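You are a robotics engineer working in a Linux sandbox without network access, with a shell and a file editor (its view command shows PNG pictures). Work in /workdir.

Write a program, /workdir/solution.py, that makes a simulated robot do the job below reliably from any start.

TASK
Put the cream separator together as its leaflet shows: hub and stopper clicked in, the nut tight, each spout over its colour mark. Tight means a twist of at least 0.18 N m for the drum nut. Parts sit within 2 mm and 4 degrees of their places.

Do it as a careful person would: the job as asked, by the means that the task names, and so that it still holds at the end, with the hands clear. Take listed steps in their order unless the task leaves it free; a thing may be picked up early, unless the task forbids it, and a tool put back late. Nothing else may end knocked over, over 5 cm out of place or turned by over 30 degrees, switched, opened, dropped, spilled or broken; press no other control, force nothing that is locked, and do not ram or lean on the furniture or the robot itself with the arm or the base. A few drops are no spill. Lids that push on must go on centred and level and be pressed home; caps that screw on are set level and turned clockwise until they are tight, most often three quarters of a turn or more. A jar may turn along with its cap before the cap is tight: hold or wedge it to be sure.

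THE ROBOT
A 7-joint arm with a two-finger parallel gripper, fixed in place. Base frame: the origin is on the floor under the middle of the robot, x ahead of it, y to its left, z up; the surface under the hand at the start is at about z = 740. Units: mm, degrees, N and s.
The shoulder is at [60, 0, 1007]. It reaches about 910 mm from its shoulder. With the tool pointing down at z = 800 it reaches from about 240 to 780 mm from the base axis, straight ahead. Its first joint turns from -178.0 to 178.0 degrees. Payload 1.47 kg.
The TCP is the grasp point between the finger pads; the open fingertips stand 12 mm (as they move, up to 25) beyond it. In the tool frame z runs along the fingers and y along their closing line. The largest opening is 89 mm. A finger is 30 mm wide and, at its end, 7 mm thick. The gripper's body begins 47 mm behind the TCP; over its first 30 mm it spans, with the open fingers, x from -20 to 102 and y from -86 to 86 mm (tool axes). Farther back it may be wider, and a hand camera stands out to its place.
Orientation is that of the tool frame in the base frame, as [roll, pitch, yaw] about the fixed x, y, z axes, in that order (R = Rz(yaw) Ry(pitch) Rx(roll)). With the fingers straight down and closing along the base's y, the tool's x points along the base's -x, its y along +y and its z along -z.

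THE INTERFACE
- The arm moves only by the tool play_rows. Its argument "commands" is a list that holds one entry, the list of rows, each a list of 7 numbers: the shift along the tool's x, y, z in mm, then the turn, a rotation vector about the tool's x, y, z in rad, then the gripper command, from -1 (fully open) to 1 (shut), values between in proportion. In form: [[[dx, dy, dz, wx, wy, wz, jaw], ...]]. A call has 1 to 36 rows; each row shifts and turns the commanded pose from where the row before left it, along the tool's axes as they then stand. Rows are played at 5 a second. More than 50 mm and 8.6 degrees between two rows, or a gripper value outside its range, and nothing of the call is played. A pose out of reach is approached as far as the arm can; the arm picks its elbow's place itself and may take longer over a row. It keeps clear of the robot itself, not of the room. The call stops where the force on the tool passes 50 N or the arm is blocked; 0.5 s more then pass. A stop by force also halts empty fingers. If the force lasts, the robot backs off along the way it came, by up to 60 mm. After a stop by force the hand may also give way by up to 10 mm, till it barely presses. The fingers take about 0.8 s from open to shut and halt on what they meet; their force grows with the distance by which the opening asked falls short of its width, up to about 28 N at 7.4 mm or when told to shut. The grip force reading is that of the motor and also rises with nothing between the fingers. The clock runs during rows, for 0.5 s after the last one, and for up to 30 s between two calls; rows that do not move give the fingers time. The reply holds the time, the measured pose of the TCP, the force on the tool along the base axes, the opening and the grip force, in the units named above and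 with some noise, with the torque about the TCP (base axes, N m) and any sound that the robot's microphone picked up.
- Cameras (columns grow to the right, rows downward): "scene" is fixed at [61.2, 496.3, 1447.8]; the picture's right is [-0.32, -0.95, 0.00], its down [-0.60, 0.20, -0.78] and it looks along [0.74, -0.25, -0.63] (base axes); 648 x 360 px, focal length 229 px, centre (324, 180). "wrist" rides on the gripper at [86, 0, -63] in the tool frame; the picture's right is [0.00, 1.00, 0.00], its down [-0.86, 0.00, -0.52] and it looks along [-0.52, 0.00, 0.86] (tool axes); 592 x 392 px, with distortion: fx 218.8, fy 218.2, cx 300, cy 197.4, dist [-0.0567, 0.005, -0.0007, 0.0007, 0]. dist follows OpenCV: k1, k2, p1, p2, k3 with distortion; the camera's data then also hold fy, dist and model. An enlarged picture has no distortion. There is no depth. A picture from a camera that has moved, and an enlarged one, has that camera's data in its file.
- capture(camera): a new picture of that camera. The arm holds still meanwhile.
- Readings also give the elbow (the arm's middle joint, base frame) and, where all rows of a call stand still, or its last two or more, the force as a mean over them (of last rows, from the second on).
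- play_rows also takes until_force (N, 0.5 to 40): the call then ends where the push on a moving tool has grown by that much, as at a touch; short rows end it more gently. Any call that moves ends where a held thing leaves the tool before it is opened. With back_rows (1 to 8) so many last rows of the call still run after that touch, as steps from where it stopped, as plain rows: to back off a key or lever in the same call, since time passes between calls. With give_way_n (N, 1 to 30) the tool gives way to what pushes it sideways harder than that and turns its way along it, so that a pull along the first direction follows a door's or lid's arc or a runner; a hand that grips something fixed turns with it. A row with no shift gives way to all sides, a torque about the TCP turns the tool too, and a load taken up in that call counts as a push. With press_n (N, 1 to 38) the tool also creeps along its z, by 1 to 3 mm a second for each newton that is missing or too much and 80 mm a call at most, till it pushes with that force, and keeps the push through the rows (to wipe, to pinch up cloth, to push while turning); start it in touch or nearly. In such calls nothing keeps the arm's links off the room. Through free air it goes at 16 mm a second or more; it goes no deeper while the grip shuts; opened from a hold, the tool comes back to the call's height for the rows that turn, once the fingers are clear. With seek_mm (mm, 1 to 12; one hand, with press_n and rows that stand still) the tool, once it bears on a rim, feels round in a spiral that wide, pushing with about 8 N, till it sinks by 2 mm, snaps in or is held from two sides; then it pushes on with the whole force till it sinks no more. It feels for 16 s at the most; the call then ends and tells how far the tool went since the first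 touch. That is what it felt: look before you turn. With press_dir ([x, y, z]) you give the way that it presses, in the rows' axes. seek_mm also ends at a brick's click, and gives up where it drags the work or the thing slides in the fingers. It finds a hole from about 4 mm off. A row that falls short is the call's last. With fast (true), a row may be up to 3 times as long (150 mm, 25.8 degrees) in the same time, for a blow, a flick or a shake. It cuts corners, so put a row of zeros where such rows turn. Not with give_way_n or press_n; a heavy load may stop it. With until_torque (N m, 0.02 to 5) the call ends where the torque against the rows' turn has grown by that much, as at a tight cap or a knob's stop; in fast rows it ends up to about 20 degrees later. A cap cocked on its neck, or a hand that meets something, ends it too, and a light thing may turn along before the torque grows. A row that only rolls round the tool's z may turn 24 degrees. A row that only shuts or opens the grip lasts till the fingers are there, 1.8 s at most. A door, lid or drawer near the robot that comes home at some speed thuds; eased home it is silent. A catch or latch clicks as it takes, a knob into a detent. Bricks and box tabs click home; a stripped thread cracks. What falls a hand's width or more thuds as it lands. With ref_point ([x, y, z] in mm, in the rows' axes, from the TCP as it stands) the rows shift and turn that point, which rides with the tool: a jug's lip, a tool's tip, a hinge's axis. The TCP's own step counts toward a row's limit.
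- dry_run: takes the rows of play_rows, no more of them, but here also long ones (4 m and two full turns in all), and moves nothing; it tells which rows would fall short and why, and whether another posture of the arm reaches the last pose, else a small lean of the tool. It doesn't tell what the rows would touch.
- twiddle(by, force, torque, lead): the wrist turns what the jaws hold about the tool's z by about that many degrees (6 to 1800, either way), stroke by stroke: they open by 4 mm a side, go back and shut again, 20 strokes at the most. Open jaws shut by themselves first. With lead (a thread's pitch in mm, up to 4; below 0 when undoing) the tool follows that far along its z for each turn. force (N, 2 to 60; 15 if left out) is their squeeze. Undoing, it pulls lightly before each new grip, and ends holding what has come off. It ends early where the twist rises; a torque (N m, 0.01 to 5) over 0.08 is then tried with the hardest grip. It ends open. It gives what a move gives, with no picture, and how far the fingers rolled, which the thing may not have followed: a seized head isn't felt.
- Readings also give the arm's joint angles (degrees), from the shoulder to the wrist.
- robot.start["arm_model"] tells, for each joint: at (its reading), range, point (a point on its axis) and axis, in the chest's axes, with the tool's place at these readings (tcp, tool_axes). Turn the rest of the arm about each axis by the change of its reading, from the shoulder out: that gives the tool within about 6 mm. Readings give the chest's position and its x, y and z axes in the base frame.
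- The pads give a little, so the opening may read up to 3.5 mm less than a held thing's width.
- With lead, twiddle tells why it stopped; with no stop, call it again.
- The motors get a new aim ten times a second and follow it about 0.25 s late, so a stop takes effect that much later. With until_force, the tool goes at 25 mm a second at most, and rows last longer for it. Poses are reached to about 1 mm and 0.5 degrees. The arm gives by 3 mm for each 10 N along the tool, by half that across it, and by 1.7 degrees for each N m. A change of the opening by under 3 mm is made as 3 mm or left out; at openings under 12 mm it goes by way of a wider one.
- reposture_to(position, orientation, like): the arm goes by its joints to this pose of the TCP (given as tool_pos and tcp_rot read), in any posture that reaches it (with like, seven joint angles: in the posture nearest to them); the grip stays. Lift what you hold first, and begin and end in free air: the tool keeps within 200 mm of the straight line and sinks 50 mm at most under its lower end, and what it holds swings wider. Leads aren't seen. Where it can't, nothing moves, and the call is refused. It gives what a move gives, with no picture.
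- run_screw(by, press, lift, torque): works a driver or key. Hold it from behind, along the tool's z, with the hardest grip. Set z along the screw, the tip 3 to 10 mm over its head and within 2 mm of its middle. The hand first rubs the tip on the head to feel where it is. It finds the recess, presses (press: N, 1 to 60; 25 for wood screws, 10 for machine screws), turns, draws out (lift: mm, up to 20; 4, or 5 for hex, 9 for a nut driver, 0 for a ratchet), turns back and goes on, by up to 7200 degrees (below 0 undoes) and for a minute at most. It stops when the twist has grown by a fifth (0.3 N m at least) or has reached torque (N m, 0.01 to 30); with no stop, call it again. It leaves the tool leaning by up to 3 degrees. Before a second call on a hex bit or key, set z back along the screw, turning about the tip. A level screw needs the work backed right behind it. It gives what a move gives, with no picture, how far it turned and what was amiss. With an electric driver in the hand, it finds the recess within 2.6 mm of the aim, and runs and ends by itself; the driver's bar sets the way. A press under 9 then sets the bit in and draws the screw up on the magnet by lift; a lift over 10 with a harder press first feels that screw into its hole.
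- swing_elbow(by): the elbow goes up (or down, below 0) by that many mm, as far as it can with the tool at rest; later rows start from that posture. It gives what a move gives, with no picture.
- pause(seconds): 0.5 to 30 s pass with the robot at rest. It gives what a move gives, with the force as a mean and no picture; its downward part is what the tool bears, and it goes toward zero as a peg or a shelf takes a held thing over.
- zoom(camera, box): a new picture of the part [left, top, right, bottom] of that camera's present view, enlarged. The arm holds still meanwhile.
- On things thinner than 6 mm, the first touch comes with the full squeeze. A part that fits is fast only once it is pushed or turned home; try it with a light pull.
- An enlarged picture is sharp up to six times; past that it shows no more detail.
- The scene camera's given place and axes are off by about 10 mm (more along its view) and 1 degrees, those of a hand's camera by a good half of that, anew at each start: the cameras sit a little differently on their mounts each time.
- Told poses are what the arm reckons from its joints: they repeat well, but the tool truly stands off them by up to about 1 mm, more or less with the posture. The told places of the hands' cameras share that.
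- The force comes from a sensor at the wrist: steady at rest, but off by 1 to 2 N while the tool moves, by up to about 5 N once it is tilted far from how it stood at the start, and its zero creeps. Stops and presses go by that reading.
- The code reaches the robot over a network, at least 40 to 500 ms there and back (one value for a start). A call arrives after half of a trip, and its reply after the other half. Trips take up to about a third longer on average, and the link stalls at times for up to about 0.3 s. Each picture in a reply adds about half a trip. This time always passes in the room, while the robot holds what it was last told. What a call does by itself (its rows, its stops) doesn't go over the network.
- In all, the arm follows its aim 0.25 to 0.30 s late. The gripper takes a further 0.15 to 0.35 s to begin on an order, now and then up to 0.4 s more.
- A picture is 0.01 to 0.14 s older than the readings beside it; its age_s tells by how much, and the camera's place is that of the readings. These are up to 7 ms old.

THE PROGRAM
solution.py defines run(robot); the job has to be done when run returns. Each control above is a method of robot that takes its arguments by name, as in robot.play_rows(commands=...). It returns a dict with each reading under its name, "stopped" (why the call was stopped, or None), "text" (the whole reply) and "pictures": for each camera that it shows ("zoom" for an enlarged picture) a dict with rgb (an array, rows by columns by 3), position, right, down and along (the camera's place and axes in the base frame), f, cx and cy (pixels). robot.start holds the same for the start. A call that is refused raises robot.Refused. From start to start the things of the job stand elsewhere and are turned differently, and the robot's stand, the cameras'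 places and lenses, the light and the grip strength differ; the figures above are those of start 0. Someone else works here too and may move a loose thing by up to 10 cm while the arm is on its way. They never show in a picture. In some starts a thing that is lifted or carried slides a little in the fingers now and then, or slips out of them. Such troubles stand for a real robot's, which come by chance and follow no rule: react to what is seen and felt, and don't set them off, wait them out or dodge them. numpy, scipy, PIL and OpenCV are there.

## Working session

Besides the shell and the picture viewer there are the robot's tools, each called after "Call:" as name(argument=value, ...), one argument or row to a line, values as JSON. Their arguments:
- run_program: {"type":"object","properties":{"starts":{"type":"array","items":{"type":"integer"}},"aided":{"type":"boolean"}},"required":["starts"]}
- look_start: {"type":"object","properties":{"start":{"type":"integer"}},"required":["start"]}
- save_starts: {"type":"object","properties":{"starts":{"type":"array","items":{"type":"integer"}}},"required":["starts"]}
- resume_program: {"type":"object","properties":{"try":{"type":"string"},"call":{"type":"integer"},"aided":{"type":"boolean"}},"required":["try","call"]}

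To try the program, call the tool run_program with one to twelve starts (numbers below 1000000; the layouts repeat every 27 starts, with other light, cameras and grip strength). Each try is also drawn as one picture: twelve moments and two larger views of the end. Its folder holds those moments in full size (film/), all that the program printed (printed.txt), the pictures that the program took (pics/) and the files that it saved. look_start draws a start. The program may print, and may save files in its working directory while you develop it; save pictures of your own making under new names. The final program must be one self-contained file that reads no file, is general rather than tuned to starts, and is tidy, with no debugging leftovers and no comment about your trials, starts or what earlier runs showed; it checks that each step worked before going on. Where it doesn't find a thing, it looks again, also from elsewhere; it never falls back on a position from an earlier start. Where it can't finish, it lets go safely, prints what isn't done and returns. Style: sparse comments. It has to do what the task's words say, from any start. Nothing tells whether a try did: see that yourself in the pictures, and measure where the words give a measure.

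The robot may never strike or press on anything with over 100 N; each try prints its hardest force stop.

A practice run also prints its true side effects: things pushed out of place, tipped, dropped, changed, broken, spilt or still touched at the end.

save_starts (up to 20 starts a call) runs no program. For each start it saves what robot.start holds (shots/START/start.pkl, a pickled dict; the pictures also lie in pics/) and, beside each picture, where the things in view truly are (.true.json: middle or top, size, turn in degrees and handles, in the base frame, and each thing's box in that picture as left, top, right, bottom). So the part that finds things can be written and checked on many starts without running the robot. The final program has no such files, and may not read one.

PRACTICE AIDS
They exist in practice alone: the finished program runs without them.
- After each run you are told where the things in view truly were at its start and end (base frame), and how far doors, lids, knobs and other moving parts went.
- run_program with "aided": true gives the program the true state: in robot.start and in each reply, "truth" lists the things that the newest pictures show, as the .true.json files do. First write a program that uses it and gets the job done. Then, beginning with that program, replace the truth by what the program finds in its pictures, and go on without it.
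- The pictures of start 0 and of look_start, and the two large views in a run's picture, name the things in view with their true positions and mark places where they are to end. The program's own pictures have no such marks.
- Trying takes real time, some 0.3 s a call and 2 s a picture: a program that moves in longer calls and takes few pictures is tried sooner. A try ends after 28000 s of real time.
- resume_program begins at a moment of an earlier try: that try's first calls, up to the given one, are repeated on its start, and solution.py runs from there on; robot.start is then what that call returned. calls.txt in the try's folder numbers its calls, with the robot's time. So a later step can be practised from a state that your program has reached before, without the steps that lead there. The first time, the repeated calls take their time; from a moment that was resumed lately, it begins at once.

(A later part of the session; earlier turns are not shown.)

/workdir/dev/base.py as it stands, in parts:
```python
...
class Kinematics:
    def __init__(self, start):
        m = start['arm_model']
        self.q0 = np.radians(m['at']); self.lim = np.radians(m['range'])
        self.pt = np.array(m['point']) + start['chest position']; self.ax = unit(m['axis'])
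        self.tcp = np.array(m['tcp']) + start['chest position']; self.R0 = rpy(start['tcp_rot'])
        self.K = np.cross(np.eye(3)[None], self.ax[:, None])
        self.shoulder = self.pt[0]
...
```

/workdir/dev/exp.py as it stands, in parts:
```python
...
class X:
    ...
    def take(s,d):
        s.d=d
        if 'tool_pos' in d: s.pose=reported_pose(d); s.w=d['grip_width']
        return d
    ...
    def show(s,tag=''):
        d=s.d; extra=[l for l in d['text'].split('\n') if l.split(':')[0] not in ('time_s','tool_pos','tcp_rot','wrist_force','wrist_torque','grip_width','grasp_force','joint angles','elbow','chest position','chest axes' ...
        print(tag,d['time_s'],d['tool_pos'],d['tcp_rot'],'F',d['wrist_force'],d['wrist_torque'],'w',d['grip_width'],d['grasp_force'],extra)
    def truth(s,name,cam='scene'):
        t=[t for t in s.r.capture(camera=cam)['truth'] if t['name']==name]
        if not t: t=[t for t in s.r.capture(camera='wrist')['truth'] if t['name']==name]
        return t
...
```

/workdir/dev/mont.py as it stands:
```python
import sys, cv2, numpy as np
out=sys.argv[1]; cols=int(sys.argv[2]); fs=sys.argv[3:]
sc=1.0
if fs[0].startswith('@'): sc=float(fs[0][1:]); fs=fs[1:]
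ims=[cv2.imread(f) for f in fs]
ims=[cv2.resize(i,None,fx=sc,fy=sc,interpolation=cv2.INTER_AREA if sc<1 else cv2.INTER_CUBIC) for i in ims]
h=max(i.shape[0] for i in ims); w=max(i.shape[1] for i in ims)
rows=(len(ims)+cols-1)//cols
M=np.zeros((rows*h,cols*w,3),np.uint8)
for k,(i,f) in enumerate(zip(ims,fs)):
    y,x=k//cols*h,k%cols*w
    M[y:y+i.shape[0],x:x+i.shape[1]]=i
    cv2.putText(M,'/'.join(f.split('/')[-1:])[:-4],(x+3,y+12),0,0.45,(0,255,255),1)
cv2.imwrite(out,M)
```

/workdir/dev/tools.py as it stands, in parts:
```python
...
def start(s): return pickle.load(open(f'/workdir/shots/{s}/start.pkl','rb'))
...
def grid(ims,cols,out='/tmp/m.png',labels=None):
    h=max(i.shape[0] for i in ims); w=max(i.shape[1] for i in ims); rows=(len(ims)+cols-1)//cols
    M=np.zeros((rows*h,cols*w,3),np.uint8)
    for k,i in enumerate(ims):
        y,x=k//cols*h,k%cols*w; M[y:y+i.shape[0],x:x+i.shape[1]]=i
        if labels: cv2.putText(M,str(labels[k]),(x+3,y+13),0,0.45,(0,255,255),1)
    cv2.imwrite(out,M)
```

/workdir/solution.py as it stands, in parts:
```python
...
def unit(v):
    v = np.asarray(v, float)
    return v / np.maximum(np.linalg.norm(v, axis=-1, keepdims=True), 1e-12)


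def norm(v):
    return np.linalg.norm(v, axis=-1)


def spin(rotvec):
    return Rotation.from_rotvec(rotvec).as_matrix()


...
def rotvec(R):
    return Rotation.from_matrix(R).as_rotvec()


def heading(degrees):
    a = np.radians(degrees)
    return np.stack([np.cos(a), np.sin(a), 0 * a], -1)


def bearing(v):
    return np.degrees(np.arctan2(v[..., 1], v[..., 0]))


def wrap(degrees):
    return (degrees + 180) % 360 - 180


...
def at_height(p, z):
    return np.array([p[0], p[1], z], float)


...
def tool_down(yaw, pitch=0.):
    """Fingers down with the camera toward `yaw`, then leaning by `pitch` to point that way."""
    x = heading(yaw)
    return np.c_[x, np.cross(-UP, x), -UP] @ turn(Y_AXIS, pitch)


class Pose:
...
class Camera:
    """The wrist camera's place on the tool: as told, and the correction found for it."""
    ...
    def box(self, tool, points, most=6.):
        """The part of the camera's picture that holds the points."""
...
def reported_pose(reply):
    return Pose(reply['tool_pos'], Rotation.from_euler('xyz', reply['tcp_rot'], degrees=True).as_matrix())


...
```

Call:
resume_program(
  try="runs/023_start20",
  call=306,
  aided=true,
)

```text
start 20: the program ran to its end; ended at 613 s after 65 calls; force stops 0; side effects: sep top disc on the floor; picture: runs/024_start20/film.png
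truly, at the start (base frame, mm): separator housing middle [435.0, -27.0, 790.0], turned -88.0 degrees; rubber gasket middle [330.0, 200.0, 760.0], turned -91.0 degrees; cone disc middle [432.0, 370.0, 767.0], turned -90.0 degrees; cone disc middle [370.0, 290.0, 759.0], turned 76.0 degrees; cone disc middle [431.0, 198.0, 767.0], turned -90.0 degrees; cone disc middle [430.0, 112.0, 767.0], turned -90.0 degrees; cone disc middle [357.0, 150.0, 759.0], turned 134.0 degrees; long necked disc middle [264.0, 266.0, 758.0], turned -140.0 degrees; drum hood middle [541.0, 211.0, 777.0], turned -90.0 degrees; skim milk spout middle [351.0, -225.0, 771.0], turned 48.0 degrees; cream spout middle [324.0, -386.0, 771.0], turned -10.0 degrees; float chamber middle [601.0, 356.0, 765.0], turned 69.0 degrees; hollow float middle [473.0, -483.0, 754.0], turned 1.0 degrees; milk bowl middle [601.0, -207.0, 781.0], turned -90.0 degrees; drum hub middle [540.0, 116.0, 790.0], turned -90.0 degrees; drum nut middle [280.0, 64.0, 751.0], turned -168.0 degrees
truly, at the end (base frame, mm): separator housing middle [434.0, -27.0, 790.0], turned -88.0 degrees; drum hood middle [436.0, -27.0, 863.0], turned -91.0 degrees; skim milk spout middle [413.0, -45.0, 851.0], turned -51.0 degrees; cream spout middle [411.0, -37.0, 887.0], turned -70.0 degrees; float chamber middle [606.0, 366.0, 764.0], turned 67.0 degrees; hollow float middle [473.0, -483.0, 754.0], turned 1.0 degrees; milk bowl middle [601.0, -207.0, 781.0], turned -90.0 degrees; drum hub middle [434.0, -27.0, 864.0], turned -90.0 degrees; drum nut middle [434.0, -27.0, 896.0], turned 179.0 degrees; drum board middle [443.0, 243.0, 758.0], turned -91.0 degrees; separator leaflet middle [809.0, 171.0, 873.0], turned -88.0 degrees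; spout board middle [426.0, -306.0, 752.0], turned -90.0 degrees
regrip 550.6 [434.4, -27.3, 914.4] [179.5, 0.0, 59.9] F [-1.6, 0.5, 0.6] [-0.05, -0.33, -0.06] w 33.2 28.2 ['mean force: [-0.28, 0.15, 0.34]']
59.6 [-0.08, -0.25, 0.23] -177.0 -88.0 False
58.8 [0.03, -0.17, 0.36] -177.0 -88.0 False
57.9 [0.07, -0.12, 0.4] -177.0 -88.0 False
56.9 [0.11, -0.05, 0.43] -178.0 -88.0 False
56.1 [0.11, -0.06, 0.44] -178.0 -88.0 False
54.8 [0.01, -0.14, 0.44] -179.0 -88.0 False
54.0 [0.12, -0.07, 0.43] -180.0 -88.0 False
53.0 [0.11, -0.01, 0.46] 179.0 -88.0 False
down 573.2 [330.2, -151.8, 798.0] [179.9, 0.1, -0.1] F [-0.1, -0.5, 0.1] [0.07, -0.01, 0.0] w 21.6 0.1 []
grip 574.7 [330.0, -151.6, 797.9] [179.9, 0.1, -0.1] F [-0.2, -0.6, 0.2] [0.11, 0.03, 0.0] w 4.8 26.1 ['mean force: [-0.12, -0.51, 0.31]']
lift 577.5 [330.7, -151.2, 999.6] [179.9, 0.1, -0.1] F [0.1, -0.5, -0.6] [0.12, 0.02, 0.0] w 4.8 27.1 []
    skim milk spout [([412.0, -42.0, 971.0], 0, -52.0)]
    skim milk spout [([413.0, -42.0, 866.0], 0, -52.0)]
touch 585.7 [489.1, -36.6, 882.4] [-180.0, 0.1, -100.0] F [-0.1, -0.6, -0.6] [0.09, -0.06, 0.0] w 4.8 26.2 ["stopped in row 8: the force on the tool changed by as much as was asked; the commanded pose now lies on the row's line, as far along as the tool got"]
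   base at 94.40408380805775
    skim milk spout [([413.0, -43.0, 856.0], 0, -52.0)]
    skim milk spout [([412.0, -45.0, 851.0], 0, -51.0)]
down 597.7 [329.5, -303.1, 796.5] [180.0, 0.4, 0.1] F [0.0, -0.5, 0.2] [0.08, 0.0, 0.0] w 22.8 0.1 []
grip 599.2 [329.4, -302.9, 796.3] [180.0, 0.4, 0.1] F [0.0, -0.4, 0.3] [0.09, -0.01, 0.0] w 4.0 26.3 ['mean force: [0.09, -0.48, 0.38]']
lift 601.9 [328.9, -303.0, 999.1] [-179.9, 0.4, 0.2] F [-0.3, -0.3, -0.6] [0.11, -0.05, -0.01] w 4.0 25.7 []
    cream spout [([413.0, -40.0, 972.0], 0, -68.0)]
    cream spout [([412.0, -37.0, 903.0], 0, -68.0)]
touch 610.1 [486.0, 0.1, 918.5] [180.0, 0.3, -59.9] F [-0.1, -0.4, 0.8] [0.09, 0.01, 0.0] w 4.0 26.0 ["stopped in row 8: the force on the tool changed by as much as was asked; the commanded pose now lies on the row's line, as far along as the tool got"]
   base at 132.19880961761567
    cream spout [([413.0, -38.0, 893.0], 0, -68.0)]
    cream spout [([411.0, -37.0, 887.0], 6, -70.0)]
```

```bash
cd /workdir/runs/024_start20 && tail -1 calls.txt; sed "s/'stops so far[^']*'//" printed.txt | cut -c1-200;  python ../../dev/mont.py /tmp/m.png 2 skim?.png crea?.png
```

```text
371 613.3 s zoom
regrip 550.6 [434.4, -27.3, 914.4] [179.5, 0.0, 59.9] F [-1.6, 0.5, 0.6] [-0.05, -0.33, -0.06] w 33.2 28.2 ['mean force: [-0.28, 0.15, 0.34]']
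59.6 [-0.08, -0.25, 0.23] -177.0 -88.0 False
58.8 [0.03, -0.17, 0.36] -177.0 -88.0 False
57.9 [0.07, -0.12, 0.4] -177.0 -88.0 False
56.9 [0.11, -0.05, 0.43] -178.0 -88.0 False
56.1 [0.11, -0.06, 0.44] -178.0 -88.0 False
54.8 [0.01, -0.14, 0.44] -179.0 -88.0 False
54.0 [0.12, -0.07, 0.43] -180.0 -88.0 False
53.0 [0.11, -0.01, 0.46] 179.0 -88.0 False
down 573.2 [330.2, -151.8, 798.0] [179.9, 0.1, -0.1] F [-0.1, -0.5, 0.1] [0.07, -0.01, 0.0] w 21.6 0.1 []
grip 574.7 [330.0, -151.6, 797.9] [179.9, 0.1, -0.1] F [-0.2, -0.6, 0.2] [0.11, 0.03, 0.0] w 4.8 26.1 ['mean force: [-0.12, -0.51, 0.31]']
lift 577.5 [330.7, -151.2, 999.6] [179.9, 0.1, -0.1] F [0.1, -0.5, -0.6] [0.12, 0.02, 0.0] w 4.8 27.1 []
    skim milk spout [([412.0, -42.0, 971.0], 0, -52.0)]
    skim milk spout [([413.0, -42.0, 866.0], 0, -52.0)]
touch 585.7 [489.1, -36.6, 882.4] [-180.0, 0.1, -100.0] F [-0.1, -0.6, -0.6] [0.09, -0.06, 0.0] w 4.8 26.2 ["stopped in row 8: the force on the tool changed by as much as was asked; the commanded pose
   base at 94.40408380805775
    skim milk spout [([413.0, -43.0, 856.0], 0, -52.0)]
    skim milk spout [([412.0, -45.0, 851.0], 0, -51.0)]
down 597.7 [329.5, -303.1, 796.5] [180.0, 0.4, 0.1] F [0.0, -0.5, 0.2] [0.08, 0.0, 0.0] w 22.8 0.1 []
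grip 599.2 [329.4, -302.9, 796.3] [180.0, 0.4, 0.1] F [0.0, -0.4, 0.3] [0.09, -0.01, 0.0] w 4.0 26.3 ['mean force: [0.09, -0.48, 0.38]']
lift 601.9 [328.9, -303.0, 999.1] [-179.9, 0.4, 0.2] F [-0.3, -0.3, -0.6] [0.11, -0.05, -0.01] w 4.0 25.7 []
    cream spout [([413.0, -40.0, 972.0], 0, -68.0)]
    cream spout [([412.0, -37.0, 903.0], 0, -68.0)]
touch 610.1 [486.0, 0.1, 918.5] [180.0, 0.3, -59.9] F [-0.1, -0.4, 0.8] [0.09, 0.01, 0.0] w 4.0 26.0 ["stopped in row 8: the force on the tool changed by as much as was asked; the commanded pose now l
   base at 132.19880961761567
    cream spout [([413.0, -38.0, 893.0], 0, -68.0)]
    cream spout [([411.0, -37.0, 887.0], 6, -70.0)]
```

View /tmp/m.png

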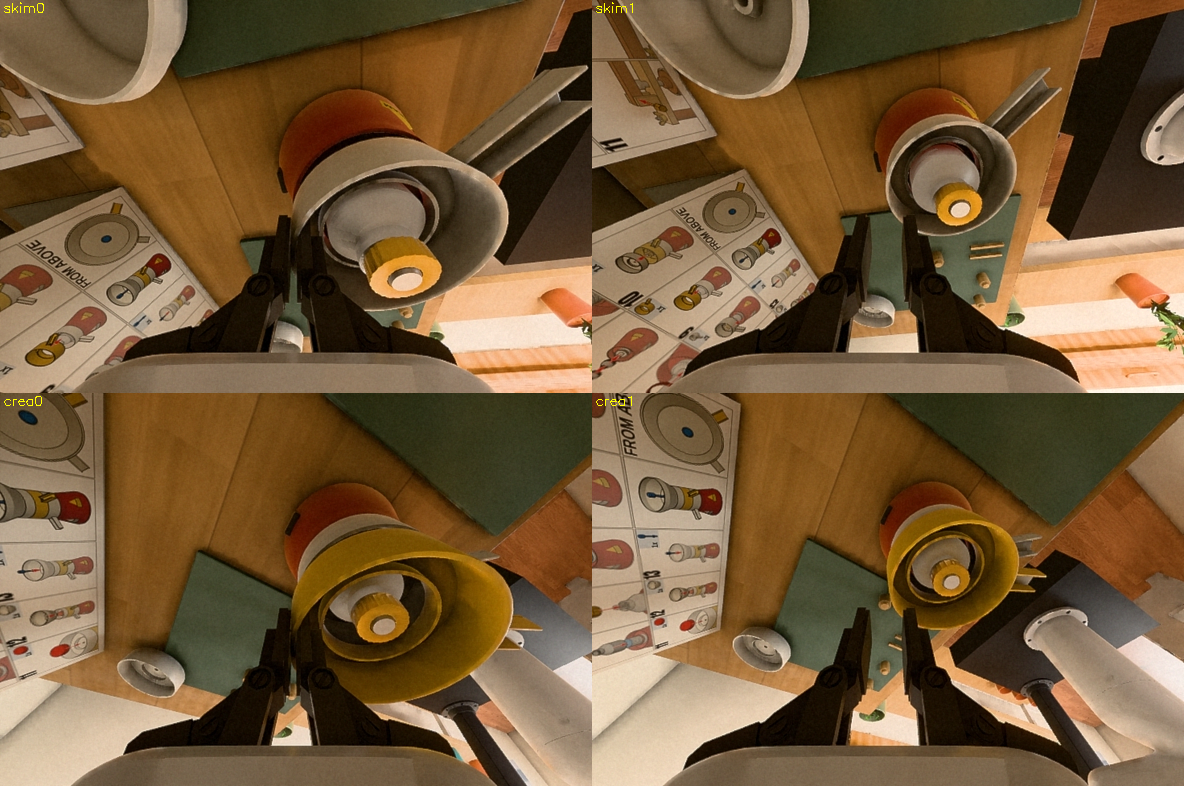

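```bash
cd /workdir
cat > src/d_arm.py <<'E'


# ---------------------------------------------------------------- the arm

FULLY_OPEN = 88.8


class Kinematics:
    """The arm's joints, for telling beforehand which poses it reaches."""

    def __init__(self, start):
        model = start['arm_model']
        self.rest, self.limits = np.radians(model['at']), np.radians(model['range'])
        self.points, self.axes = np.array(model['point']) + start['chest position'], unit(model['axis'])
        self.tool = reported_pose(start)
        self.cross = np.cross(np.eye(3)[None], self.axes[:, None])
        self.shoulder = self.points[0]

    def forward(self, q):
        R, t = np.tile(np.eye(3), (len(q), 1, 1)), np.zeros((len(q), 3))
        points, axes = [], []
        for point, axis, K, a in zip(self.points, self.axes, self.cross, (q - self.rest).T[..., None, None]):
            points.append(R @ point + t)
            axes.append(R @ axis)
            R = R @ (np.eye(3) + np.sin(a) * K + (1 - np.cos(a)) * (K @ K))
            t = points[-1] - R @ point
        return R @ self.tool.p + t, R @ self.tool.R, np.stack(points, 1), np.stack(axes, 1)

    def solve(self, p, R, q=None):
        """Joint angles for the poses, elbow up, and how ill each suits the arm (inf: out of reach)."""
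        p, R = np.reshape(p, (-1, 3)), np.reshape(R, (-1, 3, 3))
        fresh = q is None
        if fresh:
            q = np.tile(np.radians([0., 10, 0, 100, 0, 80, 0]), (len(p), 1))
            q[:, 0] = np.radians(bearing(p - 240 * R[:, :, 2] - self.shoulder))
            q[:, 6] = q[:, 0] - np.arctan2(R[:, 1, 0] + R[:, 0, 1], R[:, 0, 0] - R[:, 1, 1])
        q, free = np.array(q, float).reshape(-1, 7), [0, 1, 3, 4, 5, 6]
        for _ in range(24):
            now, axes_now, points, axes = self.forward(q)
            error = np.c_[p - now, 250 * rotvec(R @ axes_now.transpose(0, 2, 1))]
            J = np.concatenate([np.cross(axes, now[:, None] - points), 250 * axes], 2)[:, free]
            step = np.linalg.solve(J @ J.transpose(0, 2, 1) + 100 * np.eye(6), J @ error[..., None])[..., 0]
            q[:, free] += step * np.minimum(1, .4 / (np.abs(step).max(1, keepdims=True) + 1e-9))
            q[:, :6] = np.clip(q[:, :6], *self.limits[:6].T)
        if fresh:
            q[:, 6] = np.radians(wrap(np.degrees(q[:, 6])))
        a = np.degrees(q)
        strain = sum(np.maximum(x, 0) ** 2 for x in (
            (np.abs(a[:, 6]) - 135) / 22, (a[:, 3] - 128) / 14, (35 - a[:, 3]) / 15, (np.abs(a[:, 4]) - 70) / 30,
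            (22 - a[:, 5]) / 12, (a[:, 5] - 125) / 20, (190 - norm((points[:, 4] - self.shoulder)[:, :2])) / 50))
        return q, np.where((norm(error) < 1) & (np.abs(a[:, 6]) < 168), strain, np.inf)


class Arm:
    def __init__(self, robot):
        self.robot = robot
        self.kinematics = Kinematics(robot.start)
        self.jaw = -1.
        self.note(robot.start)

    def note(self, reply):
        self.reply, self.pose, self.opening = reply, reported_pose(reply), reply['grip_width']
        self.joints = np.radians(reply['joint angles'])
        self.force = np.array(reply.get('mean force', reply['wrist_force']), float)
        self.stopped = reply['stopped']

    def rows(self, poses, step, degrees=8.):
        rows, here = [], self.pose
        for pose in poses:
            twist = rotvec(here.R.T @ pose.R)
            count = int(max(norm(pose.p - here.p) / step, np.degrees(norm(twist)) / degrees)) + 1
            for i in range(count):
                shift = (pose.p - here.p) @ here.R @ spin(twist * i / count) / count
                rows.append([*shift, *twist / count, self.jaw])
            here = pose
        return rows

    def play(self, rows, **options):
        """Plays the rows; tells whether they ran to their end."""
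        for i in range(0, len(rows), 36):
            self.note(self.robot.play_rows(commands=[np.array(rows[i:i + 36], float).tolist()], **options))
            if self.stopped:
                break
        return not self.stopped

    def move(self, *poses, step=20.):
        return self.play(self.rows(poses, step))

    def feel(self, *poses, force=3., step=3.):
        """Moves slowly until the tool meets something; tells whether it did."""
        return not self.play(self.rows(poses, step, 2.), until_force=force)

    def rest(self, rows=1, **options):
        self.play([[0, 0, 0, 0, 0, 0, self.jaw]] * rows, **options)

    def set_jaw(self, opening):
        self.jaw = float(np.clip(1 - 2 * opening / FULLY_OPEN, -1, 1))

    def grip(self, opening):
        self.set_jaw(opening)
        for _ in range(3):
            self.rest()
            if not self.stopped:
                break

    def jump(self, pose, joints):
        angles = Rotation.from_matrix(pose.R).as_euler('xyz', degrees=True)
        try:
            self.note(self.robot.reposture_to(
                position=pose.p.tolist(), orientation=angles.tolist(), like=np.degrees(joints).tolist()))
        except self.robot.Refused:
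            return False
        return not self.stopped
E
cat > mkexp.sh <<'E'
#!/bin/bash
cat src/*.py dev/exp.py "$1" > solution.py
E
cat > /tmp/e.py <<'E'
def run(robot):
    import time
    a=Arm(robot); cam=Camera(robot.start); out=[]; truth={}
    def go(T):
        q,s=a.kinematics.solve(T.p,T.R)
        ok=np.isfinite(s[0]) and a.jump(T,q[0])
        if not ok: print('no',T.p.round(),s)
        return ok
    def snap(tag,box=[0,0,592,392]):
        r=robot.zoom(camera='wrist',box=box); out.append((tag,r['pictures']['zoom'],a.opening))
        for t in r['truth']: truth[(t['name'],tuple(t['centre']))]=t
        return r['truth']
    def look(P,yaw,pitch,dist):
        R=tool_down(yaw,pitch); c=Pose(np.zeros(3),R)*cam.told
        return Pose(P-c.axis*dist-c.p,R)
    S=a.kinematics.shoulder
    azs=[-45,-15,15,45,75,100]
    if bearing(a.pose.p-S)>25: azs=azs[::-1]
    for az in azs:
        if go(Pose(at_height(S,1030)+450*heading(az),tool_down(az,36))): snap('sv%d'%az)
    H=np.array([t for t in truth.values() if t['name']=='separator housing'][-1]['centre']); az=bearing(H-S)
    for k,(yaw,pitch,d) in enumerate(((-135,0,260),(-75,15,190),(-25,0,300),(25,20,210),(80,-5,200),(140,10,280))):
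        T=look(at_height(H,815),az+yaw,pitch,d)
        if go(T): snap('h%d'%k,cam.box(T,H+np.array([[x,y,z] for x in (-85,85) for y in (-85,85) for z in (-50,50)])))
    pickle.dump((out,list(truth.values()),robot.start),open('data.pkl','wb'))
    for t in truth.values():
        if 'board' in t['name'] or 'leaf' in t['name']: print({k:v for k,v in t.items() if k!='box'})
E
./mkexp.sh /tmp/e.py
```

```text
(no output)
```

Call:
run_program(
  starts=[0,11,13],
  aided=true,
)

```text
start 0: the program ran to its end; ended at 28 s after 24 calls; force stops 0; side effects: none; picture: runs/025_start0/film.png
truly, at the start (base frame, mm): separator housing middle [500.0, 22.0, 790.0], turned -88.0 degrees; rubber gasket middle [394.0, 253.0, 760.0], turned -86.0 degrees; cone disc middle [483.0, 431.0, 767.0], turned -86.0 degrees; cone disc middle [488.0, 345.0, 767.0], turned -86.0 degrees; cone disc middle [494.0, 259.0, 767.0], turned -86.0 degrees; cone disc middle [499.0, 173.0, 767.0], turned -86.0 degrees; cone disc middle [383.0, 424.0, 767.0], turned -86.0 degrees; long necked disc middle [321.0, 350.0, 758.0], turned 26.0 degrees; drum hood middle [576.0, 300.0, 777.0], turned -124.0 degrees; skim milk spout middle [419.0, -196.0, 771.0], turned 50.0 degrees; cream spout middle [396.0, -358.0, 771.0], turned -8.0 degrees; float chamber middle [632.0, 439.0, 765.0], turned 68.0 degrees; hollow float middle [541.0, -435.0, 758.0], turned -53.0 degrees; milk bowl middle [567.0, -232.0, 783.0], turned -88.0 degrees; drum hub middle [649.0, 159.0, 765.0], turned 137.0 degrees; drum nut middle [378.0, 155.0, 756.0], turned 79.0 degrees
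truly, at the end (base frame, mm): separator housing middle [500.0, 22.0, 790.0], turned -88.0 degrees; rubber gasket middle [394.0, 253.0, 760.0], turned -86.0 degrees; cone disc middle [483.0, 431.0, 767.0], turned -86.0 degrees; cone disc middle [488.0, 345.0, 767.0], turned -86.0 degrees; cone disc middle [494.0, 259.0, 767.0], turned -86.0 degrees; cone disc middle [499.0, 173.0, 767.0], turned -86.0 degrees; cone disc middle [383.0, 424.0, 767.0], turned -86.0 degrees; long necked disc middle [321.0, 350.0, 758.0], turned 26.0 degrees; drum hood middle [576.0, 300.0, 777.0], turned -124.0 degrees; skim milk spout middle [419.0, -196.0, 771.0], turned 50.0 degrees; cream spout middle [396.0, -358.0, 771.0], turned -8.0 degrees; float chamber middle [632.0, 439.0, 765.0], turned 68.0 degrees; hollow float middle [541.0, -435.0, 758.0], turned -53.0 degrees; milk bowl middle [567.0, -232.0, 783.0], turned -88.0 degrees; drum hub middle [649.0, 159.0, 765.0], turned 137.0 degrees; drum nut middle [378.0, 155.0, 756.0], turned 79.0 degrees

start 11: the program ran to its end; ended at 32 s after 24 calls; force stops 0; side effects: none; picture: runs/025_start11/film.png
truly, at the start (base frame, mm): separator housing middle [458.0, 61.0, 790.0], turned -92.0 degrees; rubber gasket middle [384.0, 297.0, 760.0], turned -90.0 degrees; cone disc middle [383.0, 298.0, 767.0], turned -124.0 degrees; cone disc middle [571.0, 323.0, 759.0], turned 2.0 degrees; cone disc middle [526.0, 392.0, 759.0], turned 6.0 degrees; cone disc middle [485.0, 211.0, 767.0], turned -90.0 degrees; cone disc middle [473.0, 521.0, 755.0], turned 48.0 degrees; long necked disc middle [385.0, 383.0, 770.0], turned -90.0 degrees; drum hood middle [653.0, 316.0, 777.0], turned -73.0 degrees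; skim milk spout middle [431.0, -113.0, 771.0], turned -90.0 degrees; cream spout middle [422.0, -281.0, 771.0], turned -13.0 degrees; float chamber middle [669.0, 471.0, 763.0], turned -58.0 degrees; hollow float middle [661.0, -395.0, 754.0], turned -24.0 degrees; milk bowl middle [663.0, -167.0, 783.0], turned 7.0 degrees; drum hub middle [637.0, 203.0, 765.0], turned 122.0 degrees; drum nut middle [325.0, 196.0, 752.0], turned 6.0 degrees
truly, at the end (base frame, mm): separator housing middle [458.0, 61.0, 790.0], turned -92.0 degrees; rubber gasket middle [384.0, 297.0, 760.0], turned -90.0 degrees; cone disc middle [383.0, 298.0, 767.0], turned -124.0 degrees; cone disc middle [571.0, 323.0, 759.0], turned 2.0 degrees; cone disc middle [526.0, 392.0, 759.0], turned 6.0 degrees; cone disc middle [485.0, 211.0, 767.0], turned -90.0 degrees; cone disc middle [473.0, 521.0, 755.0], turned 48.0 degrees; long necked disc middle [385.0, 383.0, 770.0], turned -90.0 degrees; drum hood middle [653.0, 316.0, 777.0], turned -73.0 degrees; skim milk spout middle [431.0, -113.0, 771.0], turned -90.0 degrees; cream spout middle [422.0, -281.0, 771.0], turned -13.0 degrees; float chamber middle [669.0, 471.0, 763.0], turned -58.0 degrees; hollow float middle [661.0, -395.0, 754.0], turned -24.0 degrees; milk bowl middle [663.0, -167.0, 783.0], turned 7.0 degrees; drum hub middle [637.0, 203.0, 765.0], turned 122.0 degrees; drum nut middle [325.0, 196.0, 752.0], turned 6.0 degrees

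start 13: the program ran to its end; ended at 32 s after 24 calls; force stops 0; side effects: none; picture: runs/025_start13/film.png
truly, at the start (base frame, mm): separator housing middle [422.0, 375.0, 790.0], turned -44.0 degrees; rubber gasket middle [168.0, 438.0, 760.0], turned -43.0 degrees; cone disc middle [291.0, 571.0, 759.0], turned -56.0 degrees; cone disc middle [211.0, 540.0, 759.0], turned 77.0 degrees; cone disc middle [299.0, 453.0, 767.0], turned -43.0 degrees; cone disc middle [13.0, 503.0, 757.0], turned -114.0 degrees; long necked disc middle [105.0, 497.0, 770.0], turned -43.0 degrees; drum hood middle [346.0, 655.0, 775.0], turned -9.0 degrees; skim milk spout middle [495.0, 156.0, 771.0], turned 98.0 degrees; cream spout middle [600.0, 31.0, 771.0], turned 40.0 degrees; float chamber middle [178.0, 741.0, 764.0], turned 104.0 degrees; hollow float middle [765.0, 139.0, 758.0], turned -148.0 degrees; milk bowl middle [621.0, 241.0, 783.0], turned -40.0 degrees; drum hub middle [371.0, 537.0, 790.0], turned -43.0 degrees; drum nut middle [226.0, 337.0, 756.0], turned -155.0 degrees; milk stopper middle [774.0, 227.0, 755.0], turned 9.0 degrees
truly, at the end (base frame, mm): separator housing middle [422.0, 375.0, 790.0], turned -44.0 degrees; rubber gasket middle [168.0, 438.0, 760.0], turned -43.0 degrees; cone disc middle [291.0, 571.0, 759.0], turned -56.0 degrees; cone disc middle [211.0, 540.0, 759.0], turned 77.0 degrees; cone disc middle [299.0, 453.0, 767.0], turned -43.0 degrees; cone disc middle [13.0, 503.0, 757.0], turned -114.0 degrees; long necked disc middle [105.0, 497.0, 770.0], turned -43.0 degrees; drum hood middle [346.0, 655.0, 775.0], turned -9.0 degrees; skim milk spout middle [495.0, 156.0, 771.0], turned 98.0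 degrees; cream spout middle [600.0, 31.0, 771.0], turned 40.0 degrees; float chamber middle [178.0, 741.0, 764.0], turned 104.0 degrees; hollow float middle [765.0, 139.0, 758.0], turned -148.0 degrees; milk bowl middle [621.0, 241.0, 783.0], turned -40.0 degrees; drum hub middle [371.0, 537.0, 790.0], turned -43.0 degrees; drum nut middle [226.0, 337.0, 756.0], turned -155.0 degrees; milk stopper middle [774.0, 227.0, 755.0], turned 9.0 degrees
```

```bash
cd /workdir; ls runs | tail -4; cat > dev/showdata.py <<'E'
import sys,pickle,cv2,numpy as np
sys.path.insert(0,'/workdir/dev')
from tools import grid
out,tr,st=pickle.load(open(sys.argv[1]+'/data.pkl','rb'))
grid([p['rgb'][...,::-1] for t,p,w in out],4,labels=[t for t,p,w in out])
E
python dev/showdata.py runs/*_start11; ls -d runs/*_start11
```

```text
024_start20
025_start0
025_start11
025_start13
runs/025_start11
```

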